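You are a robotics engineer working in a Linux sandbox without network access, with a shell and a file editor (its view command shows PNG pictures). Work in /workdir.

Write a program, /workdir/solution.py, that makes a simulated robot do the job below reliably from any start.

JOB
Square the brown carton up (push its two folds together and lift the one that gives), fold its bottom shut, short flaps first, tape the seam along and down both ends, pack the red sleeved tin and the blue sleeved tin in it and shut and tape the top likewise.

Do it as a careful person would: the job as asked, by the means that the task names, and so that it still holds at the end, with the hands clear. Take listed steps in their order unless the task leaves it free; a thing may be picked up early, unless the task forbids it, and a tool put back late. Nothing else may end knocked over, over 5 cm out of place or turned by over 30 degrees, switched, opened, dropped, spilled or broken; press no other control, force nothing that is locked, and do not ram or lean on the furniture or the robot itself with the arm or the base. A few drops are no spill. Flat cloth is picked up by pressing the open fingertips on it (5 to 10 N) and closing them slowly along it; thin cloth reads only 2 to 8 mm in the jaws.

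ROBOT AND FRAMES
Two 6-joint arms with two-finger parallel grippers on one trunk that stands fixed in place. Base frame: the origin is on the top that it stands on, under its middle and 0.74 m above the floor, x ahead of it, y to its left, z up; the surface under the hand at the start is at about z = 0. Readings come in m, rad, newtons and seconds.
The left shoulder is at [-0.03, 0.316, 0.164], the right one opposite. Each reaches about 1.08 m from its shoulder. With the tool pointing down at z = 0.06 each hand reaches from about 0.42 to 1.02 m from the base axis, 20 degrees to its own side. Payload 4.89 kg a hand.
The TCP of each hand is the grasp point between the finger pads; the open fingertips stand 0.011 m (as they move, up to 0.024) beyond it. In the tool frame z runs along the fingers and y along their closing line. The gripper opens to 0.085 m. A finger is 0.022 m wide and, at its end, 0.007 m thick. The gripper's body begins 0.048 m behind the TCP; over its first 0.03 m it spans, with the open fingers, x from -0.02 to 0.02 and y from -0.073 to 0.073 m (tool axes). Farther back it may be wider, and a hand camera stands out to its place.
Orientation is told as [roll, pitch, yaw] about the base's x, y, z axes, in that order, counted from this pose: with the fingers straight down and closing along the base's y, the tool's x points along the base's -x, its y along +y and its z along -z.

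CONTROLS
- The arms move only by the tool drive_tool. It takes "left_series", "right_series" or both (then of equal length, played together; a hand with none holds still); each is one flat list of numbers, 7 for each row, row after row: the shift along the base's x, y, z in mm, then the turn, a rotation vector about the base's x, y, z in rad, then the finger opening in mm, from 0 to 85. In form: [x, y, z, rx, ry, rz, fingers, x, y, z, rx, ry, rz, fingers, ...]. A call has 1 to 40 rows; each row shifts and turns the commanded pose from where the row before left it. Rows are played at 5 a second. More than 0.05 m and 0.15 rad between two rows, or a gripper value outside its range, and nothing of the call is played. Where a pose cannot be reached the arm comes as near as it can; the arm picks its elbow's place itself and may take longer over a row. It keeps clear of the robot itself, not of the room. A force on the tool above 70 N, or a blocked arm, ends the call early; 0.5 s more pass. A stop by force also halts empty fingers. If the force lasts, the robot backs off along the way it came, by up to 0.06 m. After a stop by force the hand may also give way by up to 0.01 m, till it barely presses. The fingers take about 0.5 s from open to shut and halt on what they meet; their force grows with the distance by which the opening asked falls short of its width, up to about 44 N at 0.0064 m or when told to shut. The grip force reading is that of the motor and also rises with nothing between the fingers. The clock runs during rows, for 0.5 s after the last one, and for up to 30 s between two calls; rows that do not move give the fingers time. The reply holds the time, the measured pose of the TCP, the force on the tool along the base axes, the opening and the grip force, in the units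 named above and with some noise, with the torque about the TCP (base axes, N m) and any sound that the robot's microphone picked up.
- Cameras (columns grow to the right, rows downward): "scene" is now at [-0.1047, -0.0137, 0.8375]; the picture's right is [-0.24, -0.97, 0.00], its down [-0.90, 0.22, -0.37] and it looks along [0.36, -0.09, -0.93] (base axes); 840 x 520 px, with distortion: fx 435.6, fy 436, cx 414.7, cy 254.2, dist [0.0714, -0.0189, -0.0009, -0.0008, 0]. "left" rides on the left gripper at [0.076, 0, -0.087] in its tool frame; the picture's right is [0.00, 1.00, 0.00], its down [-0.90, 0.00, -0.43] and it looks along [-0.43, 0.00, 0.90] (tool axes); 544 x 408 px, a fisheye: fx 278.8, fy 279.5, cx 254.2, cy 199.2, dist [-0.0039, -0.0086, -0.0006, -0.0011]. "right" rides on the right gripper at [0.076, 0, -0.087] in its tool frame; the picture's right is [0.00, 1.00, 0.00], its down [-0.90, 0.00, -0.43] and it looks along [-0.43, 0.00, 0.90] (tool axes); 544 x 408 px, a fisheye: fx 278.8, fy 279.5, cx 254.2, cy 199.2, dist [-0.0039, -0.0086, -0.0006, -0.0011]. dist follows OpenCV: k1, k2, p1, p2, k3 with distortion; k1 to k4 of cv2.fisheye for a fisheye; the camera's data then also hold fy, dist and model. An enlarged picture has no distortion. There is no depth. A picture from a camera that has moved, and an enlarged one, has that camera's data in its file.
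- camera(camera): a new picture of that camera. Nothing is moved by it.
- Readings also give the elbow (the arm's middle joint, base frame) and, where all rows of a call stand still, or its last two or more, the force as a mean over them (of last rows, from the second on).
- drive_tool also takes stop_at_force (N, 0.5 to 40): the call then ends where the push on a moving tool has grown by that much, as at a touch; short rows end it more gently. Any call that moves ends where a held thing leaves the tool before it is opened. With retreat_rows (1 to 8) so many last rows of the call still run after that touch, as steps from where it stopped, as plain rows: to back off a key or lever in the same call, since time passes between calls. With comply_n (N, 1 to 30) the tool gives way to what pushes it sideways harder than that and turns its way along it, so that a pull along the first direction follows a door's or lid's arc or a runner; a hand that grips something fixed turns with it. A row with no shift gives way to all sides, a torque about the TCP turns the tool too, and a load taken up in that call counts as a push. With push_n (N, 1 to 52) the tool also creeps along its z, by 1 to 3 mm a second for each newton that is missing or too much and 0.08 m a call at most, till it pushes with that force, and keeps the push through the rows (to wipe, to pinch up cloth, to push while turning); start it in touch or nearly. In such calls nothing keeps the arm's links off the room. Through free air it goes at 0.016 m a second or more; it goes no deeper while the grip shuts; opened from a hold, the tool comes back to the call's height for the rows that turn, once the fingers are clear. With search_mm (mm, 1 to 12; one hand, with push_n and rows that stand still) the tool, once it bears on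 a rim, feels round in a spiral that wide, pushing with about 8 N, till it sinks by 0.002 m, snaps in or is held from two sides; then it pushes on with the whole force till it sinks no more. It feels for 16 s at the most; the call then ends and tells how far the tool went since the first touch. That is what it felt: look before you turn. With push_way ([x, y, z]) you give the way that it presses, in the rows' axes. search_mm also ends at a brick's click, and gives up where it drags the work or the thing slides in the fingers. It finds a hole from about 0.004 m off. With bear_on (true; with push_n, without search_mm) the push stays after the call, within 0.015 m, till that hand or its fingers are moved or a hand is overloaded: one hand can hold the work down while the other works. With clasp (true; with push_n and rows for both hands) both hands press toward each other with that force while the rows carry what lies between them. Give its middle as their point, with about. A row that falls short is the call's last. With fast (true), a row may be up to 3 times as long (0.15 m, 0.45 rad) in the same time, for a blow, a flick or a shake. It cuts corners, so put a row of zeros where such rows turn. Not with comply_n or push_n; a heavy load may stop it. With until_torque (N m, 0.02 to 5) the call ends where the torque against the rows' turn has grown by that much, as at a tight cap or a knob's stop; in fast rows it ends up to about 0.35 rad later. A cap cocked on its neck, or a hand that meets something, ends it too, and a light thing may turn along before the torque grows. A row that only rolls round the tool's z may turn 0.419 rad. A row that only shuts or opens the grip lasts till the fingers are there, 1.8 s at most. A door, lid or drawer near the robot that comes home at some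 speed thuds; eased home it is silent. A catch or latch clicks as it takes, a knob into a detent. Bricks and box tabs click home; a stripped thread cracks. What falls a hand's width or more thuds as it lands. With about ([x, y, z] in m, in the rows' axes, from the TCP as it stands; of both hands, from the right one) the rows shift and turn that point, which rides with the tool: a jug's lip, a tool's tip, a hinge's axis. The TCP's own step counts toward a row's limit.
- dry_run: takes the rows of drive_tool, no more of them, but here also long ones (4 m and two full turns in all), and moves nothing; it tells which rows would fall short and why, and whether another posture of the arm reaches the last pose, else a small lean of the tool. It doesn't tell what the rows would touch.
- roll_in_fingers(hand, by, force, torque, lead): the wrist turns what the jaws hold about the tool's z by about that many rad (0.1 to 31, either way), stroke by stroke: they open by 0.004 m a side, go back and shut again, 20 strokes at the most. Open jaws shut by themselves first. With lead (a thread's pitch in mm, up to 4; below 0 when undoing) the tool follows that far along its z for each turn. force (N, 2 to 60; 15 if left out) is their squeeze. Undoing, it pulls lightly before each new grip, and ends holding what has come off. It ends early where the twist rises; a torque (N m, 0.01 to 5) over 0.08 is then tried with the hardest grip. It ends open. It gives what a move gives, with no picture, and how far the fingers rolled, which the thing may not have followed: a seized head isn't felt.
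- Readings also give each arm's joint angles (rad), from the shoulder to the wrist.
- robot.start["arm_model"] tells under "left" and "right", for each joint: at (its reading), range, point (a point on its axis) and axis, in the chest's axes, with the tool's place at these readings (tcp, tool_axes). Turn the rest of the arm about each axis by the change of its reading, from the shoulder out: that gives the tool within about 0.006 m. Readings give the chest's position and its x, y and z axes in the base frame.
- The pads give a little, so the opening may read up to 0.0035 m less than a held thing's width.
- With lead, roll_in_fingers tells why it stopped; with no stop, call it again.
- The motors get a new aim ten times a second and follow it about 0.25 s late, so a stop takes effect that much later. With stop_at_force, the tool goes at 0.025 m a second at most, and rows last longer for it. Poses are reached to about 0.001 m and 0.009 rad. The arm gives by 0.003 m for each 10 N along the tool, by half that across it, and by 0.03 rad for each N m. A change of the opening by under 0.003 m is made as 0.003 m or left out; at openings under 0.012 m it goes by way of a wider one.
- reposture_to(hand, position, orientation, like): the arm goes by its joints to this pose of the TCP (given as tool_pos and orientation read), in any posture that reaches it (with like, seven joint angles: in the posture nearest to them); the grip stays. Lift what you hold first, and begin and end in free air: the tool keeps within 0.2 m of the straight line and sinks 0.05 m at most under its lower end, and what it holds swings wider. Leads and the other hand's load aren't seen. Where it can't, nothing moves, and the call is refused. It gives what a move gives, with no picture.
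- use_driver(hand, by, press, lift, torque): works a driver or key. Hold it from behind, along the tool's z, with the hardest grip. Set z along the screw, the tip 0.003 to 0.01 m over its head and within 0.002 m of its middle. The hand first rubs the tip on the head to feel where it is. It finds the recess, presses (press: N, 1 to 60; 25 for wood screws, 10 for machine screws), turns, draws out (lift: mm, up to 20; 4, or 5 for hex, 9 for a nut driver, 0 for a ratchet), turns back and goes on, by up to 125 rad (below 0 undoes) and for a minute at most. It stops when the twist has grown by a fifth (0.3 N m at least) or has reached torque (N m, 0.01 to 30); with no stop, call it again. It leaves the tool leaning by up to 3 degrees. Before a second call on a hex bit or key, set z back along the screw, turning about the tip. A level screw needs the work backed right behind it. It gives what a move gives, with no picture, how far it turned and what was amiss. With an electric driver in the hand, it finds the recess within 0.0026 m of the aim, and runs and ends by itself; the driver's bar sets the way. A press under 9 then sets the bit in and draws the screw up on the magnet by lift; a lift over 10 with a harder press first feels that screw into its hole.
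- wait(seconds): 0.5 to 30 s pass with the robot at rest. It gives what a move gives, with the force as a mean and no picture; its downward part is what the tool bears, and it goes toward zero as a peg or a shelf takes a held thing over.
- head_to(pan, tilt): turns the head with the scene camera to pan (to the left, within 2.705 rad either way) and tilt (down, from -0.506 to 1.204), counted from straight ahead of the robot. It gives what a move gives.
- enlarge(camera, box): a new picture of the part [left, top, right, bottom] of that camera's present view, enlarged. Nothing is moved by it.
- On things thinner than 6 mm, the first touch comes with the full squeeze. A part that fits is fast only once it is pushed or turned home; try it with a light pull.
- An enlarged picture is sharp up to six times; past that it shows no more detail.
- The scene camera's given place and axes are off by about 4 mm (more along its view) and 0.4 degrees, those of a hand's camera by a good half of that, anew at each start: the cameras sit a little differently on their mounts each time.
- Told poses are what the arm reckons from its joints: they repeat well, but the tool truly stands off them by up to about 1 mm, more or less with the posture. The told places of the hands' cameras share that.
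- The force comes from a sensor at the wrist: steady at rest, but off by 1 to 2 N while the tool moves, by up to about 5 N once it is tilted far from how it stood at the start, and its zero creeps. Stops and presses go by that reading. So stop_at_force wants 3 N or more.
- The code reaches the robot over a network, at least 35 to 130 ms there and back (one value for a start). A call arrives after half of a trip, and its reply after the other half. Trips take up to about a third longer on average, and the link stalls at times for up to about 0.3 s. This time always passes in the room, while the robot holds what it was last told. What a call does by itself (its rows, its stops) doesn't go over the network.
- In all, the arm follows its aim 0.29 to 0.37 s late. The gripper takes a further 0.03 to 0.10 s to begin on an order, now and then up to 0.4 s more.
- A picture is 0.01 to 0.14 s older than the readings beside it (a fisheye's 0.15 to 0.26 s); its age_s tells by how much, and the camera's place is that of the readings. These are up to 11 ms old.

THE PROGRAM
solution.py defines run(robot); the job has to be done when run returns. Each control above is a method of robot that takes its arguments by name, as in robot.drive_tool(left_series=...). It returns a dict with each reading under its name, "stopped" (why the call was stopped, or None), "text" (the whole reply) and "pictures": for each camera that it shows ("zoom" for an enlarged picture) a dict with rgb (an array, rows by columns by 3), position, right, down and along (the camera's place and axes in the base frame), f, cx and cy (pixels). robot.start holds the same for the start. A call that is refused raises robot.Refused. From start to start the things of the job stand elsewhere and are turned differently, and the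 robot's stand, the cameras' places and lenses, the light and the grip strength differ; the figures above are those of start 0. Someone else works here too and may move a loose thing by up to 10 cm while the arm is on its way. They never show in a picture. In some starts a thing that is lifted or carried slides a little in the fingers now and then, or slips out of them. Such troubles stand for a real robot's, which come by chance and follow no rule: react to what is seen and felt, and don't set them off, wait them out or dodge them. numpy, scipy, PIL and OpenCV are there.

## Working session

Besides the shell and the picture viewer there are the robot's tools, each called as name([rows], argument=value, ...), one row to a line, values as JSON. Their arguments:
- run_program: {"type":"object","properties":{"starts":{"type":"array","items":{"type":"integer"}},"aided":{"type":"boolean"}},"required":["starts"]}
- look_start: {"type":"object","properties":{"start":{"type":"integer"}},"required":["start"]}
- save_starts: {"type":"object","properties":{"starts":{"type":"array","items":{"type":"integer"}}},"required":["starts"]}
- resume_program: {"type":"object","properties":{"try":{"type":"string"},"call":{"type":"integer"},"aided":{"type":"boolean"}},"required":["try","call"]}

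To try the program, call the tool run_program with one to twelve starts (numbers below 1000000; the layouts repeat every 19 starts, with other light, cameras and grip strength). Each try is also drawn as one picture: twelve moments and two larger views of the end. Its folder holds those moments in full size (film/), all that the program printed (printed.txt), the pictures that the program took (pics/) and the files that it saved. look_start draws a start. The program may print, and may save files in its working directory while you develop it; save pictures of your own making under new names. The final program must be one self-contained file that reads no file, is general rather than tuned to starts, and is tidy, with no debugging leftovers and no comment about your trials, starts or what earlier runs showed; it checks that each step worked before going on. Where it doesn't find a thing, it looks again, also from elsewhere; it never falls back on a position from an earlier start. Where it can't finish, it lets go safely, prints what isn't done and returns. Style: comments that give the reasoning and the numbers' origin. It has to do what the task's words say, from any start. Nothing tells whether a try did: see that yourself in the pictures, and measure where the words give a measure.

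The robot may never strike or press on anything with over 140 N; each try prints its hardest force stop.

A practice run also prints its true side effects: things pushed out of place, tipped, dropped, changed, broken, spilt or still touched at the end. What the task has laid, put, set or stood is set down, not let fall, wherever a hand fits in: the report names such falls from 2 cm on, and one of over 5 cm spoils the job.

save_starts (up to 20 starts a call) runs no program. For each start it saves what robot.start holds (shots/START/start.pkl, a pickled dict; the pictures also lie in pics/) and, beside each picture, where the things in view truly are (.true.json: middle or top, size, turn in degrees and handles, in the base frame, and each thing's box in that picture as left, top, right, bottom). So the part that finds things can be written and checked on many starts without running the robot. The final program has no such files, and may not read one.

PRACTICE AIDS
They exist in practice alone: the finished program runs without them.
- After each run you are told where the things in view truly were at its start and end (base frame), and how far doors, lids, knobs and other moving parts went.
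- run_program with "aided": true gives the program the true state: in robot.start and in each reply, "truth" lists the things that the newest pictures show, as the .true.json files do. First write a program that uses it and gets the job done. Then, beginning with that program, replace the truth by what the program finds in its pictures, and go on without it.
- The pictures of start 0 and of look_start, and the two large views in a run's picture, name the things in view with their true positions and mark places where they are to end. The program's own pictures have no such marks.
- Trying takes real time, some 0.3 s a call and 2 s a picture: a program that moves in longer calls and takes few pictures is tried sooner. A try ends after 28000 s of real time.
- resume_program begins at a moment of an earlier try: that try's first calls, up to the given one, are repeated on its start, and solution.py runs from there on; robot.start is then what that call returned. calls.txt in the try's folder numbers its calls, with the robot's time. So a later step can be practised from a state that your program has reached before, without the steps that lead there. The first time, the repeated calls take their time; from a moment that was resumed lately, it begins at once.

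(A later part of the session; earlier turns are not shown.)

```bash
cd /workdir; cat src/a_geo.py src/b_arm.py
```

```text
"""Erect a flat carton, tape its bottom, pack two tins in it, and tape its top.

Lengths are in metres, design angles in degrees, joint angles in radians. A pose is a 4 x 4 matrix
in the base frame. The file goes from geometry over the arms and the cameras to the job's steps.
"""
from itertools import product

import cv2
import numpy as np
from scipy.optimize import least_squares
from scipy.spatial.transform import Rotation

X, Y, Z = np.eye(3)


class Trouble(Exception):
    """A step did not do what it should have done."""


# --------------------------------------------------------------------------------------- geometry

def sin(angle):
    return np.sin(np.radians(angle))


def cos(angle):
    return np.cos(np.radians(angle))


def dot(a, b):
    return (a * b).sum(-1)


def norm(v):
    return np.linalg.norm(v, axis=-1)


def unit(v):
    return v / np.asarray(norm(v))[..., None]


def turn(axis, angle):
    return Rotation.from_rotvec(axis * np.radians(angle)).as_matrix()


def axes(z, x):
    """The rotation whose z axis is z and whose x axis is as near to x as it can be."""
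    z = unit(z)
    x = unit(x - z * (x @ z))
    return np.column_stack([x, np.cross(z, x), z])


def pose(point, rotation=np.eye(3)):
    result = np.eye(4)
    result[:3, :3], result[:3, 3] = rotation, point
    return result


def on_table(x, y, yaw):
    return pose([x, y, 0], turn(Z, yaw))


def table_place(frame):
    """x, y and yaw of a pose."""
    return np.array([frame[0, 3], frame[1, 3], np.degrees(np.arctan2(frame[1, 0], frame[0, 0]))])


def placed(local, point, rotation):
    """The pose with this rotation that has its own point `local` at `point`."""
    return pose(point - rotation @ local, rotation)


def raised(frame, height):
    return pose(Z * height) @ frame


def drawn_back(tool, distance):
    return tool @ pose(-Z * distance)


def inverse(frame):
    return np.linalg.inv(frame)


def apply(frames, points):
    """Points (n x 3, or one) given in one pose or in a stack of poses, in the base frame."""
    points = np.asarray(points, float)
    origin = frames[..., None, :3, 3] if points.ndim > 1 else frames[..., :3, 3]
    return points @ np.swapaxes(frames[..., :3, :3], -1, -2) + origin


def twist(a, b):
    return Rotation.from_matrix(b[:3, :3] @ a[:3, :3].T).as_rotvec()


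def apart(a, b):
    """Distance and angle (rad) between two poses."""
    return norm(b[:3, 3] - a[:3, 3]), norm(twist(a, b))


def blend(a, b, share):
    return pose(a[:3, 3] + (b[:3, 3] - a[:3, 3]) * share,
                Rotation.from_rotvec(twist(a, b) * share).as_matrix() @ a[:3, :3])


def wrapped(angle, period=360):
    return (angle + period / 2) % period - period / 2


def sweep(first, last, step):
    """Both ends and even steps of at most `step` between them."""
    return np.linspace(first, last, int(np.ceil(abs(last - first) / step)) + 1)


def segment_distance(a, b, c, d):
    """Least distance between the segments a-b and c-d."""
    u, v, w = b - a, d - c, a - c
    uu, uv, vv, uw, vw = dot(u, u) + 1e-12, dot(u, v), dot(v, v) + 1e-12, dot(u, w), dot(v, w)
    s = np.clip((uv * vw - vv * uw) / (uu * vv - uv * uv + 1e-14), 0, 1)
    t = np.clip((uv * s + vw) / vv, 0, 1)
    s = np.clip((uv * t - uw) / uu, 0, 1)
    return norm(w + s[..., None] * u - t[..., None] * v)


def block_distance(points, frame, half):
    """Distance of points from a block given by its middle's pose and half sizes; below 0 inside."""
    outside = np.abs((points - frame[:3, 3]) @ frame[:3, :3]) - half
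    return norm(np.maximum(outside, 0)) + np.minimum(outside.max(-1), 0)


def ball_distance(balls, others):
    """For each set of balls (n x k x 4: centre, radius), its least distance from the other balls."""
    flat, others = balls.reshape(-1, 4), others.reshape(-1, 4)
    a, b = flat[:, :3], others[:, :3]
    gaps = np.sqrt(np.maximum(dot(a, a)[:, None] + dot(b, b) - 2 * a @ b.T, 0)) - others[:, 3]
    return (gaps.min(1) - flat[:, 3]).reshape(len(balls), -1).min(1)


def find_path(clearance, start, goal, spread, margin):
    """Corners of a path between two points of a configuration space, by two random trees.

    clearance maps points to the room left there. The path keeps `margin`, except near its ends,
    which may be tighter; `spread` is the scale of each coordinate.
    """
    ends = clearance(np.array([start, goal]))

    def length(step):
        return norm(step / spread)

    def is_free(a, b):
        points = np.linspace(a, b, int(length(b - a) / 0.05) + 2)
        ramp = np.minimum(ends[0] + 0.02 * length(points - start), ends[1] + 0.02 * length(points - goal))
        return (clearance(points) > np.minimum(margin, ramp - 0.002)).all()

    def nearest(tree, point):
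        return tree[length(np.array([branch[-1] for branch in tree]) - point).argmin()]

    if is_free(start, goal):
        return [start, goal]
    chance = np.random.default_rng(0)
    trees = [[start]], [[goal]]
    for count in range(3000):
        grown, other = trees[count % 2], trees[1 - count % 2]
        point = start + (goal - start) * chance.random() + chance.normal(0, spread)
        branch = nearest(grown, point)
        point = branch[-1] + (point - branch[-1]) * min(1, 0.7 / length(point - branch[-1]))
        if not is_free(branch[-1], point):
            continue
        grown.append(branch + [point])
        rest = nearest(other, point)
        if is_free(point, rest[-1]):
            path = (grown[-1] + rest[::-1])[::-1 if count % 2 else 1]
            corners, at = [start], 0
            while at < len(path) - 1:
                at = next(k for k in range(len(path) - 1, at, -1) if k == at + 1 or is_free(path[at], path[k]))
                corners.append(path[at])
            return corners
    raise Trouble("no free way")


# ------------------------------------------------------------------------------------------- arms

SHUT, OPEN = 0.0, 0.085
NO_LOAD = np.zeros((0, 4))
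TOOL_DOWN = np.diag([-1.0, 1.0, -1.0])   # the tool's axes where roll, pitch and yaw read zero

# The right arm's lengths and ranges, as in the robot's arm_model; the left one is its mirror image.
SHOULDER = np.array([0.06, -0.42, 0.164])
UPPER_ARM, FOREARM, SIDE_STEP, WRIST, HAND = 0.425, 0.392, 0.134, 0.1, 0.242
JOINT_LOW = np.array([-2.967, -1.658, 0.035, -1.152, 0.25, -3.054])   # 5th: off the wrist's singularity
JOINT_HIGH = np.array([2.967, 1.955, 2.862, 4.765, 2.89, 3.054])
FOLDED_BACK = np.array([0.1, -0.8, 1.9, 1.6, 2.1, 0.0])   # out of the scene camera's view of the table

# An arm as capsules: base, shoulder, upper arm, elbow, forearm, three wrist parts, the gripper's
# links, its fingertips, the camera and the block opposite it. Against the room each is a row of balls.
RADII = np.array([0.06, 0.06, 0.05, 0.055, 0.038, 0.04, 0.04, 0.04, 0.024, 0.012, 0.02, 0.026])
LINKS, FINGERS = 8, 9
BALL_COUNTS = [2, 2, 8, 3, 9, 4, 4, 4, 5, 4, 2, 1]
BALL_PART = np.repeat(np.arange(len(RADII)), BALL_COUNTS)
BALL_SHARE = np.concatenate([np.linspace(0, 1, count) for count in BALL_COUNTS])[:, None]
# Parts that can meet, with the gap at which the controller starts to hold them apart.
PAIR_A, PAIR_B, PAIR_GAP = map(np.array, zip(
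    *[(a, b, 0.036 if a < LINKS else 0.032 if a == LINKS else 0.022) for a in range(5, 12) for b in range(3)],
    *[(a, b, 0.03) for a in range(7, 12) for b in (3, 4)], (4, 0, 0.03), (4, 1, 0.03)))
# The head's post, its foot and its bracket, as capsules.
POST_FROM = np.array([[0, 0, 0.1], [0, 0, 0], [0.05, 0, 0.09]])
POST_TO = np.array([[-0.12, 0, 0.8], [0, 0, 0.05], [-0.06, 0, 0.09]])
POST_RADII = np.array([0.03, 0.055, 0.03])


def fingertip(rotation, opening, towards):
    """In the tool frame, the point of the fingertips that lies farthest in a direction."""
    reach = np.interp(opening, [0, 0.03, 0.05, 0.07, 0.085], [0.024, 0.0236, 0.0215, 0.017, 0.011])
    corners = np.array([[x, side * (opening / 2 + y), reach]
                        for x in (-0.011, 0.011) for y in (0, 0.007) for side in (1, -1)])
    along = corners @ rotation.T @ towards
    return corners[along > along.max() - 1e-4].mean(0)


def touching(point, rotation, opening, towards):
    """The tool pose whose fingertips, pushing in a direction, just touch a point."""
    return placed(fingertip(rotation, opening, towards), point, rotation)


def leaning(away, lean, camera):
    """A hand that comes from above, its wrist leant in the direction `away`, its camera on one side."""
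    return axes(-Z * cos(lean) - away * sin(lean), camera)


class Arm:
    """One arm: its geometry, its last readings and what it was last told."""

    def __init__(self, side):
        self.side = side
        self.mirror = np.diag([1, -1 if side == "left" else 1, 1, 1.0])
        self.aim = None             # the commanded pose; rows are steps from it
        self.opening = OPEN
        self.engaged = False        # True while it has to stay where it is
        self.load = NO_LOAD         # what the hand holds, as balls in the tool frame

    def read(self, reply):
        def reading(name):
            return np.array(reply[f"{self.side}_{name}"])

        self.tool = pose(reading("tool_pos"), Rotation.from_euler("xyz", reading("orientation")).as_matrix() @ TOOL_DOWN)
        self.joints = np.delete(reading("joint angles"), 2)   # the third of the seven is a dummy
        self.force, self.torque, self.width = reading("wrist_force"), reading("wrist_torque"), reading("grip_width")

    def solve(self, tools):
        """Joint angles for tool poses (elbow up, wrist unflipped), and which of the poses are in reach."""
        tools = self.mirror @ tools @ self.mirror
        x, z = tools[..., :3, 0], tools[..., :3, 2]
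        wrist = tools[..., :3, 3] - HAND * z - SHOULDER
        radius = norm(wrist[..., :2])
        pan = wrapped(np.arctan2(wrist[..., 1], wrist[..., 0]) - np.arcsin(np.minimum(SIDE_STEP / radius, 1)), 2 * np.pi)
        ahead = np.stack([np.cos(pan), np.sin(pan), 0 * pan], -1)
        bend = np.arccos(np.clip(dot(z, np.cross(Z, ahead)), -1, 1))
        pitch = np.arctan2(-dot(z, ahead), -z[..., 2])
        link = ahead * np.cos(pitch)[..., None] - Z * np.sin(pitch)[..., None]
        out, up = dot(wrist - WRIST * link, ahead), (wrist - WRIST * link)[..., 2]
        cosine = (out ** 2 + up ** 2 - UPPER_ARM ** 2 - FOREARM ** 2) / (2 * UPPER_ARM * FOREARM)
        elbow = np.arccos(np.clip(cosine, -1, 1))
        lift = np.arctan2(out, up) - np.arctan2(FOREARM * np.sin(elbow), UPPER_ARM + FOREARM * np.cos(elbow))
        middle = (JOINT_LOW[3] + JOINT_HIGH[3]) / 2
        nod = middle + wrapped(lift + elbow - pitch - middle, 2 * np.pi)
        roll = np.arctan2(dot(np.cross(x, link), z), -dot(link, x))
        return np.stack([pan, lift, elbow, nod, bend, roll], -1), (radius > SIDE_STEP) & (np.abs(cosine) < 1)

    def shape(self, joints, opening=OPEN):
        """The tool poses at these joint angles, and both ends of each capsule."""
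        pan, lift, elbow, nod, bend, roll = (joints[..., k, None] for k in range(6))
        ahead = X * np.cos(pan) + Y * np.sin(pan)
        aside = np.cross(Z, ahead)
        upper = Z * np.cos(lift) + ahead * np.sin(lift)
        fore = Z * np.cos(lift + elbow) + ahead * np.sin(lift + elbow)
        pitch = lift + elbow - nod
        link = ahead * np.cos(pitch) - Z * np.sin(pitch)
        z = aside * np.cos(bend) - (Z * np.cos(pitch) + ahead * np.sin(pitch)) * np.sin(bend)
        x = -link * np.cos(roll) - np.cross(z, link) * np.sin(roll)
        base = SHOULDER + 0 * ahead
        knee = base + 0.007 * aside + UPPER_ARM * upper
        first = knee + FOREARM * fore
        second = first + (SIDE_STEP - 0.007) * aside
        third = second + WRIST * link
        tools = np.zeros(joints.shape[:-1] + (4, 4))
        tools[..., :3, :], tools[..., 3, 3] = np.stack([x, np.cross(z, x), z, third + HAND * z], -1), 1
        tip = opening / 2 + 0.003
        capsules = [(base - 0.1 * Z, base + 0.02 * Z), (base + 0.038 * aside, base + 0.158 * aside),
                    (base + 0.138 * aside, base + 0.138 * aside + 0.4 * upper),
                    (knee + 0.02 * aside, knee + 0.14 * aside), (knee + 0.01 * fore, knee + 0.39 * fore),
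                    (first - 0.02 * aside, first + 0.12 * aside), (second - 0.01 * link, second + 0.11 * link),
                    (third - 0.02 * z, third + 0.11 * z)]
        capsules += [(apply(tools, a), apply(tools, b)) for a, b in (
            ([0, -0.05, -0.05], [0, 0.05, -0.05]), ([0, -tip, 0.002], [0, tip, 0.002]),
            ([0.05, 0, -0.112], [0.083, 0, -0.1]), ([-0.04, 0, -0.103], [-0.04, 0, -0.103]))]
        starts, ends = (np.stack(points, -2) @ self.mirror[:3, :3] for points in zip(*capsules))
        return self.mirror @ tools @ self.mirror, starts, ends

    def body(self, joints, opening, load):
        """The arm with its load as balls, and its room from its own parts, the post and its joints' ends."""
        tools, a, b = self.shape(joints, opening)
        own = segment_distance(a[..., PAIR_A, :], b[..., PAIR_A, :], a[..., PAIR_B, :], b[..., PAIR_B, :])
        own = (own - RADII[PAIR_A] - RADII[PAIR_B] - PAIR_GAP).min(-1)
        centres = np.concatenate([a[..., BALL_PART, :] * (1 - BALL_SHARE) + b[..., BALL_PART, :] * BALL_SHARE,
                                  apply(tools, load[:, :3])], -2)
        radii = np.concatenate([RADII[BALL_PART], load[:, 3]]) + 0 * centres[..., 0]
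        post = segment_distance(centres[..., None, :], centres[..., None, :], POST_FROM, POST_TO) - POST_RADII
        limits = np.minimum(joints - JOINT_LOW, JOINT_HIGH - joints).min(-1) * 0.2   # 0.05 rad counts as 1 cm
        # The gaps between own parts already hold the controller's margin, so 0 there is as good as 1 cm.
        room = np.minimum(np.minimum(own + 0.01, limits), (post.min(-1) - radii).min(-1))
        return np.concatenate([centres, radii[..., None]], -1), room

    def balls(self):
        return self.body(self.joints, self.width, self.load)[0]


class Move:
    """One way to do something with one hand: the tool's poses, and whatever names that way."""

    def __init__(self, poses, way=None):
        self.poses, self.way = list(poses), way


MAP_LOW, MAP_STEP, MAP_SHAPE = np.array([-0.2, -1.2]), 0.005, (190, 380)   # the table map's corner, cell, x by y
CLUTTER_HEIGHT = 0.06   # other things on the bench, leaflets apart, are no taller
PLENTY = 0.03           # more room than this makes a move no better


class Cell:
    """Both arms in their room: chooses among moves, finds ways and drives."""

    def __init__(self, robot):
        self.robot = robot
        self.left, self.right = self.arms = Arm("left"), Arm("right")
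        self.blocks = {}                      # by name, lists of (pose, half sizes) to keep clear of
        self.clutter = np.zeros(MAP_SHAPE)    # each map cell's distance from anything but bare table
        self.heard = ""
        self.note(robot.start)
        for arm in self.arms:
            arm.aim = arm.tool

    def note(self, reply):
        for arm in self.arms:
            arm.read(reply)
        self.heard += str(reply.get("heard") or "")

    def other(self, arm):
        return self.right if arm is self.left else self.left

    def room_at(self, balls, skip=()):
        """Each ball's room from the clutter and from all blocks but those named."""
        centres = balls[..., :3]
        cell = np.clip(np.rint((centres[..., :2] - MAP_LOW) / MAP_STEP).astype(int), 0, np.array(MAP_SHAPE) - 1)
        room = np.hypot(self.clutter[cell[..., 0], cell[..., 1]], np.maximum(centres[..., 2] - CLUTTER_HEIGHT, 0))
        for name, blocks in self.blocks.items():
            for block in () if name in skip else blocks:
                room = np.minimum(room, block_distance(centres, *block))
        return room - balls[..., 3]

    def arm_room(self, arm, joints, opening, load, work=None):
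        """An arm's balls and least room at these joint angles; its gripper and load may touch `work`."""
        balls, own = arm.body(joints, opening, load)
        part = np.concatenate([BALL_PART, np.full(len(load), FINGERS)])
        room = self.room_at(balls, [work])
        room = np.where(part == FINGERS, room + 0.01, np.minimum(room, balls[..., 2] - balls[..., 3] + 0.01))
        for block in self.blocks.get(work, ()):   # the work's place is known well, so less room will do
            near = block_distance(balls[..., :3], *block) - balls[..., 3] + 0.01
            room = np.where((part == LINKS) | (part == FINGERS), room, np.minimum(room, near))
        return balls, np.minimum(own, room[..., part > 1].min(-1))   # base and shoulder cannot give way

    def rate(self, arm, moves, opening, load=NO_LOAD, work=None):
        """For each move, the arm's balls along it and its least room."""
        joints, reached = arm.solve(np.array([move.poses for move in moves]))
        balls, room = self.arm_room(arm, joints, opening, load, work)
        smooth = np.abs(np.diff(joints, axis=1)).max((1, 2), initial=0) < 2.5   # no joint has to go round
        return balls, np.where(reached.all(1) & smooth, room.min(1), -1)

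    @staticmethod
    def merit(room):
        """Room counts up to PLENTY; earlier moves in a list are liked a little better."""
        return np.minimum(room, PLENTY) - np.linspace(0, 0.008, len(room))

    def choose(self, arm, moves, opening, load=NO_LOAD, work=None, beside=None):
        """The roomiest of the moves; `beside` are the balls of the other arm while it is made."""
        balls, room = self.rate(arm, moves, opening, load, work)
        if beside is not None:
            room = np.minimum(room, ball_distance(balls, beside) - 0.005)
        best = np.where(room > 0, self.merit(room), room - 1).argmax()
        if room[best] <= 0:
            raise Trouble(f"the {arm.side} arm has no room to work on the {work}")
        return moves[best]

    def choose_pair(self, left_moves, left_opening, right_moves, right_opening, work):
        """The roomiest pair of moves for both hands at once."""
        lefts, left_room = self.rate(self.left, left_moves, left_opening, work=work)
        rights, right_room = self.rate(self.right, right_moves, right_opening, work=work)
        best, pair = -np.inf, None
        usable = np.flatnonzero(right_room > 0)
        for k in np.argsort(-self.merit(left_room))[:12] if len(usable) else ():
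            room = np.minimum(right_room, left_room[k])
            room[usable] = np.minimum(room[usable], ball_distance(rights[usable], lefts[k]) - 0.005)
            merit = np.where(room > 0, self.merit(room) - 0.008 * k / len(left_moves), -np.inf)
            if merit.max() > best:
                best, pair = merit.max(), {self.left: left_moves[k], self.right: right_moves[merit.argmax()]}
        if pair is None:
            raise Trouble(f"the arms have no room to work on the {work} together")
        return pair

    def drive(self, paths, step=0.045, swing=0.14, guard=None, settle=False):
        """Take hands through lists of poses in step, at most `step` m and `swing` rad a row.

        With `guard` (N) an unexpected touch ends the move. `settle` ends it with still rows, so
        that the force is read as a mean.
        """
        rows = {arm: [arm.aim] for arm in paths}
        for k in range(max(map(len, paths.values()))):
            goals = {arm: path[min(k, len(path) - 1)] for arm, path in paths.items()}
            count = int(max((apart(rows[arm][-1], goal) / np.array([step, swing])).max()
                            for arm, goal in goals.items()) - 1e-6) + 1
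            for arm, goal in goals.items():
                rows[arm] += [blend(rows[arm][-1], goal, (n + 1) / count) for n in range(count)]
        series = {}
        for arm, poses in rows.items():
            poses += poses[-1:] * 3 * settle
            series[arm] = np.array([[*(b[:3, 3] - a[:3, 3]) * 1000, *twist(a, b), arm.opening * 1000]
                                    for a, b in zip(poses, poses[1:])])
        for first in range(0, max(map(len, series.values())), 40):
            call = {f"{arm.side}_series": part[first:first + 40].ravel().tolist() for arm, part in series.items()}
            reply = self.robot.drive_tool(**call, **({"stop_at_force": guard} if guard else {}))
            self.note(reply)
            for arm, poses in rows.items():
                arm.aim = poses[min(first + 40, len(poses) - 1)]
                if reply["stopped"] or f"{arm.side} hand out of reach" in reply["text"]:
                    arm.aim = arm.tool   # after either, the controller goes on from where the tool is
                if apart(arm.aim, arm.tool)[0] > 0.02:
                    raise Trouble(f"the {arm.side} arm fell short")
            if reply["stopped"]:
                raise Trouble(f"a move was stopped ({reply['stopped']})")

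    def grip(self, arm, opening):
        arm.opening = opening
        self.drive({arm: [arm.aim]}, settle=True)

    def wait(self, seconds):
        self.note(self.robot.wait(seconds=seconds))

    def press(self, arm, direction, force, give, unloaded):
        """Creep until the tool pushes with `force` N; it yields by `give` m per N; `unloaded` reads as none."""
        for _ in range(8):
            missing = force - (unloaded - arm.force) @ direction
            if abs(missing) < 0.7 + 0.1 * force:
                return
            self.drive({arm: [pose(direction * np.clip(missing * give, -0.006, 0.006)) @ arm.aim]}, 0.003, settle=True)
        raise Trouble(f"the {arm.side} hand found nothing to press on")

    def way_to(self, arm, goal, opening):
        """Tool poses that take an arm through free air to the joint angles `goal`."""
        other = self.other(arm).balls()

        def clearance(joints):
            balls, room = self.arm_room(arm, joints, max(opening, arm.width), arm.load)
            # A wrist over its own base would leave the first joint's angle open for the controller.
            reach = (UPPER_ARM * np.sin(joints[:, 1]) + FOREARM * np.sin(joints[:, 1] + joints[:, 2])
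                     + WRIST * np.cos(joints[:, 1] + joints[:, 2] - joints[:, 3]))
            return np.min([room, ball_distance(balls, other) - 0.01, reach - 0.05], 0)

        if clearance(goal[None])[0] < -0.012:
            raise Trouble(f"the {arm.side} arm's goal is not free")
        corners = find_path(clearance, arm.joints, goal, np.full(6, 0.7), 0.018)
        poses = [arm.tool]
        for a, b in zip(corners, corners[1:]):
            fine = arm.shape(np.linspace(a, b, int(np.abs(b - a).max() / 0.01) + 2))[0]
            for this, following in zip(fine, fine[1:]):
                if (apart(poses[-1], following) > np.array([0.044, 0.135])).any():
                    poses.append(this)
            poses += [fine[-1]] * 2   # a still row keeps the arm from cutting the corner
        return poses[1:]

    def travel(self, arm, goal, opening=None):
        """Go through free air to a tool pose; an idle other arm makes way if it must."""
        joints = arm.solve(goal)[0]
        arm.opening = arm.opening if opening is None else opening
        try:
            poses = self.way_to(arm, joints, arm.opening)
        except Trouble:
            if self.other(arm).engaged:
                raise
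            self.fold_back(self.other(arm))
            poses = self.way_to(arm, joints, arm.opening)
        # Counting the rows from where the tool is, rather than from its aim, cancels the arm's sag.
        arm.aim = arm.tool
        self.drive({arm: poses[:-1] + [goal]})
        arm.aim = arm.tool

    def travel_both(self, moves, left_opening, right_opening):
        """Bring both hands to the first poses of their moves."""
        self.travel(self.left, moves[self.left].poses[0], left_opening)
        self.left.engaged = True
        self.travel(self.right, moves[self.right].poses[0], right_opening)
        self.left.engaged = False

    def fold_back(self, *arms):
        """Take arms out of the way and out of the scene camera's view."""
        for arm in sorted(arms, key=lambda arm: -arm.tool[2, 3]):
            if np.abs(arm.joints - FOLDED_BACK)[:5].max() > 0.1:
                poses = self.way_to(arm, FOLDED_BACK, arm.opening)
                arm.aim = arm.tool
                self.drive({arm: poses})
```

```bash
cd /workdir; cat src/c_things.py; sed -n 1,330p src/e_job.py
```

```text
# ----------------------------------------------------------------------------------------- things

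# The carton: 0.2 x 0.15 x 0.1 m inside, of 4 mm card, its flaps hinged at the card's inner face.
CARD, FLAP = 0.004, 0.075
INNER = np.array([0.1, 0.075, 0.05])   # half sizes
OUTER = INNER + CARD
# Lying flat, its frame is at the middle of the wide wall that lies on the table, x towards the fold
# that gives and y towards its top. The other fold stays on the table.
FIXED_FOLD, GIVING_FOLD, FLAT_HALF_WIDTH = -0.1, 0.25, INNER[2] + FLAP
FLAT_MIDDLE = (FIXED_FOLD + GIVING_FOLD) / 2

# A tin's frame is on the table under its middle, x along it.
TIN = np.array([0.0585, 0.0285, 0.021])   # half sizes
TINS = "red tin", "blue tin"

# The tape gun lies on its side. Its frame is on the table under the middle of its outline, x to the
# nose, y to the roll's side.
ROLLER, ROLLER_RADIUS = np.array([0.141, -0.05, 0.029]), 0.0125
HANDLE_LINE, HANDLE_WIDTH = -0.018, 0.022
GUN_BALLS = np.array(
    [[0.141, -0.05, z, 0.0135] for z in (0.012, 0.029, 0.046)] + [[0.115, -0.035, z, 0.02] for z in (0.018, 0.04)]
    + [[0.085, -0.025, 0.029, 0.034], [-0.015, -0.025, 0.025, 0.033]]
    + [[0.033 + 0.028 * cos(a), 0.0095 + 0.028 * sin(a), 0.029, 0.033] for a in range(0, 360, 60)]
    + [[x, HANDLE_LINE, 0.029, 0.018] for x in np.arange(-0.14, -0.03, 0.025)])
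TIN_BALLS = np.array([[x, y, TIN[2], 0.024] for x in (-0.04, 0, 0.04) for y in (-0.01, 0.01)])

# Blocks of the loose things: middle and half sizes.
BLOCKS = {"gun": [([0.033, 0.0095, 0.029], [0.05, 0.05, 0.029]), ([0.11, -0.035, 0.029], [0.045, 0.028, 0.029]),
                  ([-0.085, HANDLE_LINE, 0.027], [0.068, 0.012, 0.02])],
          "carton": [([FLAT_MIDDLE, 0, 0.006], [0.175, FLAT_HALF_WIDTH, 0.006])],
          **{name: [(TIN[2] * Z, TIN)] for name in TINS}}


def blocks_of(name, place):
    return [(place @ pose(middle), np.array(half)) for middle, half in BLOCKS[name]]


def load_of(name, grip):
    """A held thing as balls in the tool frame; `grip` is the tool's pose in the thing's frame."""
    balls = GUN_BALLS if name == "gun" else TIN_BALLS
    return np.column_stack([apply(inverse(grip), balls[:, :3]), balls[:, 3]])


def footprint(x_from, x_to, half_width):
    """A rectangle on the table as a grid of points (balls without size)."""
    return np.array([[x, y, 0.005] for x in sweep(x_from, x_to, 0.025) for y in sweep(-half_width, half_width, 0.025)])


class Box:
    """The squared carton. Its frame is at the middle of its walls, x along the seams, z to its top."""

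    def __init__(self, frame, shut=()):
        self.shut = shut   # the ends that are taped: -1 the bottom, 1 the top
        self.low, self.high = (end * (OUTER + Z * (0 if end in shut else FLAP - CARD)) for end in (-1, 1))
        self.frame = raised(frame, -self.lowest(frame))

    def lowest(self, frame):
        return apply(frame, list(product(*zip(self.low, self.high))))[:, 2].min()

    def ground(self):
        """The frame on the table under it with x along the seam, pointing away from the robot or to its left."""
        x, y, yaw = table_place(self.frame)
        return on_table(x, y, 45 + wrapped(yaw - 45, 180))

    def top(self):
        """Height of the upper long flaps' outside once they are shut."""
        return self.frame[2, 3] + OUTER[2]

    def solid(self):
        return [(self.frame @ pose((self.low + self.high) / 2), (self.high - self.low) / 2)]

    def walls(self):
        """Blocks for the box standing open at the top, with all its upper flaps up."""
        height = (self.top() - CARD + FLAP) / 2
        return [(self.ground() @ pose(side * axis * (OUTER - CARD / 2) + Z * height),
                 OUTER * (X + Y - axis) + axis * CARD / 2 + Z * height) for axis in (X, Y) for side in (1, -1)]

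    def body(self, *extras):
        """Blocks for the standing box up to its shut upper flaps, and more given in its ground frame."""
        parts = [(Z * self.top() / 2, OUTER * (X + Y) + Z * self.top() / 2), *extras]
        return [(self.ground() @ pose(middle), np.array(half)) for middle, half in parts]


# -------------------------------------------------------------------------------------------- job

TRIES = 3


def tin_grip(lean, camera):
    """The tool in a tin's frame: across it, the fingertips 18 mm down its sides, leant along it."""
    return pose(Z * (2 * TIN[2] + 0.002), leaning(X, lean, camera * X))


def gun_grip(lean, camera, at):
    """The tool in the gun's frame: across the handle, leant towards the nose."""
    return pose([at, HANDLE_LINE, 0.032], leaning(X, lean, camera * X))


# The gun's handle lies too near the right arm's base for an upright hand, so that hand leans over the
# roll, the farther back the more it leans. For taping the left hand comes from behind the handle.
FETCH_GRIPS = [gun_grip(lean, camera, at) for lean, at in ((30, -0.058), (15, -0.05), (40, -0.07), (50, -0.085))
               for camera in (1, -1)]
TAPING_GRIPS = [gun_grip(lean, 1, -0.06) for lean in (-35, -25, -45)]
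UPRIGHT_TIN_GRIPS = [tin_grip(0, camera) for camera in (1, -1)]
TIN_GRIPS = [tin_grip(lean, camera) for lean in (0, 15, -15, 30, -30) for camera in (1, -1)]
APPROACH = 0.08   # a grip is lined up from this far back, where the hand's camera sees the thing whole

LEG = 0.07        # how far the roller goes down each end wall; the blade cuts 28 mm above it
START_TILT, END_TILT, CUT_TILT = 5, 50, 34


def gun_pose(along, height, tilt):
    """In the box's ground frame, the gun with its roller's middle there, its handle tilted ahead of upright."""
    nose, roll_side = -Z * cos(tilt) - X * sin(tilt), Z * sin(tilt) - X * cos(tilt)
    return placed(ROLLER, np.array([along, 0, height]), np.column_stack([nose, roll_side, np.cross(nose, roll_side)]))


def taping_outline(top):
    """The gun's main poses in taping: five while a hand holds ahead of it, then five with that hand behind."""
    wall, over = OUTER[0] + ROLLER_RADIUS, top + ROLLER_RADIUS
    return [gun_pose(*where) for where in (
        (-wall - 0.03, top - LEG, START_TILT), (-wall, top - LEG, START_TILT), (-wall, top - 0.03, START_TILT),
        (-wall, over, START_TILT), (-0.07, over, START_TILT + 5), (0.06, over, 40), (wall, over, END_TILT),
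        (wall, top - LEG, END_TILT), (wall, top - LEG, CUT_TILT), (wall + 0.03, top - LEG, CUT_TILT))]


def fold_edge(flat, lean, side, along, height):
    """A half open hand beside a fold, touching it with the fingertips' inner edges only.

    Flat finger faces would pinch both layers of card and lock the fold.
    """
    rotation = leaning(side * X, lean, side * X)
    return flat @ touching(np.array([along, 0, height]), rotation, 0.05, -side * X)


def fixed_fold_hand(flat, gap, height=0.004, lean=10):
    return fold_edge(flat, lean, -1, FIXED_FOLD - gap, height)


def giving_fold_hand(flat, angle, gap, lift):
    """The hand at the fold that gives, when the narrow wall under it stands at this angle."""
    return fold_edge(flat, 15, 1, INNER[0] + 2 * INNER[1] * cos(angle) + gap, CARD + 2 * INNER[1] * sin(angle) + lift)


def flap_hand(ground, hinge, outward, rotation, angle, radius=0.055):
    """Shut fingertips on the outside of a flap that is folded in by this angle."""
    push = -outward * cos(angle) - Z * sin(angle)
    point = hinge + (Z * cos(angle) - outward * sin(angle)) * radius - push * CARD
    return ground @ touching(point, rotation, SHUT, push)


class Job:
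    """The steps of the job, and where the things are believed to be."""

    def __init__(self, robot):
        self.cell = Cell(robot)
        self.eyes = Eyes(self.cell)
        self.left, self.right = self.cell.arms
        self.places = {}   # of the loose things on the table
        self.box = None

    # ---- loose things

    def set_place(self, name, place):
        self.places[name] = place
        self.cell.blocks[name] = blocks_of(name, place)

    def forget(self, name):
        del self.places[name], self.cell.blocks[name]

    def set_box(self, box):
        self.box = box
        self.cell.blocks["box"] = box.solid()

    def floor_room(self, frames, points, skip):
        """For each pose, the least room of these points, laid out from it, on the table."""
        spots = apply(np.asarray(frames), points)
        return self.cell.room_at(np.concatenate([spots, 0 * spots[..., :1]], -1), skip).min(-1)

    def survey(self):
        self.eyes.rise()
        for name, place in self.eyes.survey().items():
            self.set_place(name, place)

    @staticmethod
    def reaching(place, grip):
        return [drawn_back(place @ grip, APPROACH), place @ grip]

    def pick(self, arm, name, grips, later=lambda grip: []):
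        """Take up a loose thing by the best of the grips that also allows the poses `later` gives for it."""
        cell = self.cell
        width, opening = (HANDLE_WIDTH, 0.05) if name == "gun" else (2 * TIN[1], OPEN)
        for _ in range(2 * TRIES):
            place = self.places[name]
            move = cell.choose(arm, [Move(self.reaching(place, grip) + later(grip), grip) for grip in grips],
                               opening, work=name)
            cell.travel(arm, move.poses[0], opening)
            seen = self.eyes.loose_thing(name, place, arm)
            self.set_place(name, seen)
            if (apart(seen, place) > np.array([0.025, 0.25])).any():
                continue   # it has been moved: line up anew
            above, tool = self.reaching(seen, move.way)
            cell.drive({arm: [above, drawn_back(tool, 0.05)]})
            cell.drive({arm: [tool]}, 0.006, guard=12)
            cell.grip(arm, SHUT)
            if abs(arm.width - width) < 0.007:
                self.forget(name)
                arm.load = load_of(name, move.way)
                cell.drive({arm: [raised(tool, 0.05)]}, 0.015)
                return move.way
            cell.grip(arm, opening)
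            cell.drive({arm: [above]})
        raise Trouble(f"could not grip the {name}")

    def put(self, arm, name, grip, place):
        """Set a held thing down on the table and let go."""
        cell, tool = self.cell, place @ grip
        cell.travel(arm, raised(tool, 0.05))
        cell.drive({arm: [raised(tool, 0.02)]}, 0.02)
        cell.drive({arm: [tool]}, 0.004, guard=25)
        cell.grip(arm, 0.05 if name == "gun" else arm.width + 0.016)
        arm.load = NO_LOAD
        self.set_place(name, place)
        cell.drive({arm: [drawn_back(tool, APPROACH)]}, 0.025)

    # ---- making room

    def plan_sites(self):
        """Choose where to square the carton and where to tape it; the tins will make way."""
        cell, loose = self.cell, ["carton", *TINS]
        blocks, cell.blocks = cell.blocks, {name: part for name, part in cell.blocks.items() if name not in loose}
        # Taping needs the seam about diagonal, so that the left arm has the gun at its own side.
        sites = [on_table(*site) for site in product(sweep(0.22, 0.32, 0.01), sweep(-0.2, 0.04, 0.01), (45, 35, 55))]
        sites.sort(key=lambda site: norm((table_place(site) - [0.28, 0, 45]) * [1, 0.7, 0.003]))
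        free = self.floor_room(sites, footprint(-0.135, 0.135, OUTER[1] + 0.015), ()) > 0.02
        moves = [Move([site @ gun @ TAPING_GRIPS[0] for top in (0.179, 0.108) for gun in taping_outline(top)], site)
                 for site, is_free in zip(sites, free) if is_free][:150]
        self.taping_site = cell.choose(self.left, moves, HANDLE_WIDTH, load_of("gun", TAPING_GRIPS[0])).way
        # Squaring needs both folds within the hands' reach, and room to lean the box over the fixed one.
        sites = [on_table(*site) for site in product(sweep(0.17, 0.33, 0.01), sweep(-0.2, 0.06, 0.01), (-90, -80, -70, -60))]
        sites.sort(key=lambda site: norm((table_place(site) - table_place(self.taping_site) - [0, 0, -125]) * [1, 1, 0.001]))
        free = self.floor_room(sites, footprint(FIXED_FOLD - 0.04, GIVING_FOLD + 0.02, FLAT_HALF_WIDTH), ()) > 0.015
        sites = [site for site, is_free in zip(sites, free) if is_free]
        left_room = cell.rate(self.left, [Move([fixed_fold_hand(site, 0.012)]) for site in sites], 0.05)[1]
        moves = [Move([giving_fold_hand(site, angle, 0.015, 0) for angle in (2, 45, 90, 135)], site)
                 for site, room in zip(sites, left_room) if room > 0.01]
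        self.squaring_site = cell.choose(self.right, moves, 0.05).way
        cell.blocks = blocks

    def reserved(self):
        """Blocks over the parts of the table that the carton will need."""
        flat = [([FLAT_MIDDLE - 0.015, 0, 0], [0.2, FLAT_HALF_WIDTH, 0.01])]
        turning = [([0, 0, 0], [0.135, 0.1, 0.01])]
        start, site = self.places["carton"], self.squaring_site
        return [(frame @ pose(middle), np.array(half)) for frame, parts in (
            (site, flat), (blend(start, site, 0.5), BLOCKS["carton"]), (self.taping_site, turning)) for middle, half in parts]

    def park_tins(self):
        """Move each tin that is in the way, or that the left hand cannot take upright, to a free spot."""
        cell, outline = self.cell, footprint(-TIN[0], TIN[0], TIN[1])
        for name in sorted(TINS, key=lambda name: -self.places[name][0, 3]):
            place, reserved = self.places[name], self.reserved()

            def is_clear(frames):
                return np.min([block_distance(apply(np.asarray(frames), outline), *block).min(-1) for block in reserved], 0) > 0.015

            def is_handy(frames):
                moves = [Move(self.reaching(frame, grip)) for frame in frames for grip in UPRIGHT_TIN_GRIPS]
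                return cell.rate(self.left, moves, OPEN, work=name)[1].reshape(-1, 2).max(1) > 0.005

            if is_clear([place])[0] and is_handy([place])[0]:
                continue
            spots = np.array([on_table(*spot) for spot in product(sweep(0, 0.56, 0.01), sweep(-0.2, 0.35, 0.01), (0, 45, 90, 135))])
            spots = spots[is_clear(spots)]
            room = self.floor_room(spots, np.vstack([outline, footprint(-0.01, 0.01, OPEN / 2)]), [name])
            spots = spots[np.argsort(-np.minimum(room, 0.03) + 0.02 * norm(spots[:, :3, 3] - place[:3, 3]))[:min(300, (room > 0.01).sum())]]
            spots = spots[is_handy(spots)] if len(spots) else spots
            if not len(spots):
                raise Trouble(f"no free spot for the {name}")
            grip = self.pick(self.left, name, TIN_GRIPS)
            moves = [Move(self.reaching(spot @ on_table(0, 0, yaw), grip), spot @ on_table(0, 0, yaw))
                     for spot in spots[:20] for yaw in (0, 180)]
            self.put(self.left, name, grip, cell.choose(self.left, moves, OPEN).way)

    def drag_carton(self):
        """Slide the flat carton to the squaring site under two fingertips."""
        cell, site = self.cell, self.squaring_site
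        outline = footprint(FIXED_FOLD, GIVING_FOLD, FLAT_HALF_WIDTH)
        for _ in range(TRIES + 1):
            flat = self.places["carton"]
            if (apart(flat, site) < np.array([0.01, 0.06])).all():
                return
            start = table_place(flat)
            goal = table_place(site)
            goal[2] = start[2] + wrapped(goal[2] - start[2])
            corners = find_path(lambda places: self.floor_room([on_table(*place) for place in places], outline, ["carton"]),
                                start, goal, np.array([0.05, 0.05, 15]), 0.01)
            way = [on_table(*place) for a, b in zip(corners, corners[1:]) for place in np.linspace(a, b, 5)]
            holds = [touching(np.array([at, 0, 0.011]), leaning(X, lean, camera * X), OPEN, -Z)
                     for at in (0.04, 0, 0.09) for lean in (0, -15, 15, -30, 30) for camera in (1, -1)]
            moves = [Move([raised(flat @ hold, 0.06)] + [place @ hold for place in way] + [raised(site @ hold, 0.06)])
                     for hold in holds]
            arm = max(cell.arms, key=lambda arm: cell.rate(arm, moves, OPEN, work="carton")[1].max())
            poses = cell.choose(arm, moves, OPEN, work="carton").poses
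            cell.travel(arm, poses[0], OPEN)
            unloaded = arm.force
            cell.drive({arm: [raised(poses[1], 0.002)]}, 0.015)
            cell.press(arm, -Z, 10, 0.0003, unloaded)
            sunk = arm.aim[2, 3] - poses[1][2, 3]
            cell.drive({arm: [raised(tool, sunk) for tool in poses[1:-1]]}, 0.012, 0.05)
            cell.drive({arm: poses[-1:]}, 0.02)
            self.set_place("carton", site)
            self.set_place("carton", self.eyes.flat_carton(site))
        raise Trouble("could not slide the carton to a free place")

    # ---- squaring and turning

    def square(self):
        """Push the folds together, lift the one that gives, and fold it past square so that it stays."""
        cell, left, right, flat = self.cell, self.left, self.right, self.places["carton"]

        def arc(first, last, gap, lift):
            return [giving_fold_hand(flat, angle, gap, lift) for angle in sweep(first, last, 5)]

        ready = {left: Move([fixed_fold_hand(flat, 0.012, 0.06)]), right: Move([giving_fold_hand(flat, 2, 0.012, 0.05)])}
        cell.travel_both(ready, 0.05, 0.05)
        cell.drive({left: [fixed_fold_hand(flat, 0.012)], right: arc(2, 2, 0.012, 0.002)}, 0.008, guard=15)
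        cell.drive({left: [fixed_fold_hand(flat, -0.003)], right: arc(2, 2, -0.003, 0.002)}, 0.002)   # about 12 N
        cell.drive({right: arc(2, 10, -0.003, 0.002)}, 0.003)
        cell.drive({right: arc(15, 65, -0.002, 0.001)}, 0.01, guard=None)
        # The left fingers lean out of the rising wall's way; then the right ones, which now sit in the
        # notch of their fold, hold the box down alone.
        cell.drive({left: [fixed_fold_hand(flat, 0.003, 0.0095, 25)], right: arc(70, 90, 0, -0.001)}, 0.012)
        cell.drive({right: arc(90, 90, 0, -0.005)}, 0.002)
        cell.drive({left: [fixed_fold_hand(flat, gap, height, 25) for gap, height in ((0.015, 0.012), (0.05, 0.08), (0.14, 0.17))]}, 0.02)
        # The creases spring back by about 45 degrees, less the longer they are held.
        cell.drive({right: [giving_fold_hand(flat, angle, 0, -0.004 * (135 - angle) / 45) for angle in sweep(95, 135, 5)]}, 0.01)
        cell.wait(5)
        cell.drive({right: arc(130, 80, 0, 0.001) + arc(80, 80, 0.02, 0.04)}, 0.012)
        self.forget("carton")
        self.set_box(Box(flat @ pose(0 * Z, turn(X, -90))))
        self.look_at_box()

    def look_at_box(self):
        self.cell.fold_back(*self.cell.arms)
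        self.set_box(self.eyes.box(self.box))

    def roll(self, axis, senses, end_at):
        """Roll the box a quarter turn about its own x or y axis, clasped lightly between both hands.

        One hand's two fingertips turn it, the other's shut tips are the pivot. `senses` are the
        directions that will do; its middle ends over the point `end_at`.
        """
        cell, box = self.cell, self.box
        middle, half = box.frame[:3, 3], OUTER @ axis
        leftward = box.frame[:3, :3] @ axis
        leftward = leftward * np.sign(leftward[1])
        shares = sweep(0, 1, 1 / 12)

        def carried(sense):
            """The box's poses: lifted 12 mm, turned with its lowest corner at that height, set down."""
            frames = [pose(middle + (end_at - middle) * (X + Y) * share, turn(box.frame[:3, :3] @ axis, 90 * sense * share) @ box.frame[:3, :3])
                      for share in shares]
            frames = [raised(frame, 0.012 - box.lowest(frame)) for frame in frames]
            return [box.frame] + frames + [raised(frames[-1], -0.012)]

        def clasping(frames, side, cone, swing, opening):
            outward = side * leftward
            rotation = axes(-outward * cos(cone) - turn(leftward, swing) @ Z * sin(cone), outward)
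            tool = touching(middle + outward * (half - 0.002), rotation, opening, -outward)   # 2 mm each make 5 N
            steps = [frame @ inverse(box.frame) for frame in frames]
            poses = [step @ tool if opening else pose(apply(step, middle) - middle) @ tool for step in steps]
            clear = pose(outward * 0.02)
            return Move([pose(outward * 0.04 + Z * 0.02) @ poses[0], clear @ poses[0], *poses,
                         clear @ poses[-1], pose(outward * 0.04 + Z * 0.02) @ poses[-1]], frames[-1])

        for turner, sense in product(cell.arms, senses):
            frames, about = carried(sense), sense * np.sign(box.frame[:3, :3] @ axis @ leftward)
            openings = {arm: 0.06 if arm is turner else SHUT for arm in cell.arms}
            moves = {arm: [clasping(frames, 1 if arm is self.left else -1, cone, swing - 45 * about * (arm is turner), openings[arm])
                           for cone in (56, 48, 64) for swing in ((0, 15, -15, 30, -30) if arm is turner else (0, 25, -25, 50, -50))]
                     for arm in cell.arms}
            try:
                pair = cell.choose_pair(moves[self.left], openings[self.left], moves[self.right], openings[self.right], "box")
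                break
            except Trouble:
                continue
        else:
            raise Trouble("the arms have no room to roll the box")

        def part(first, last):
            return {arm: move.poses[first:last] for arm, move in pair.items()}

        cell.travel_both(pair, openings[self.left], openings[self.right])
        cell.drive(part(1, 2), 0.02)
        cell.drive(part(2, 3), 0.003)
        cell.drive(part(3, -3), 0.015)
        cell.drive(part(-3, -2), 0.003)
        cell.drive(part(-2, -1), 0.005)
        cell.drive(part(-1, None), 0.02)
        self.set_box(Box(pair[self.left].way, box.shut))
        self.look_at_box()
        return sense

    def steer(self):
        """Slide the standing box to the taping site, holding it by an upright long flap."""
        cell, site = self.cell, self.taping_site
        for _ in range(TRIES):
            ground, rim = self.box.ground(), self.box.top() - CARD + FLAP
            if (apart(ground, site) < np.array([0.015, 0.09])).all():
                return
            moves = []
            for side, lean, camera in product((1, -1), (0, 15, -15, 30, -30), (1, -1)):
```

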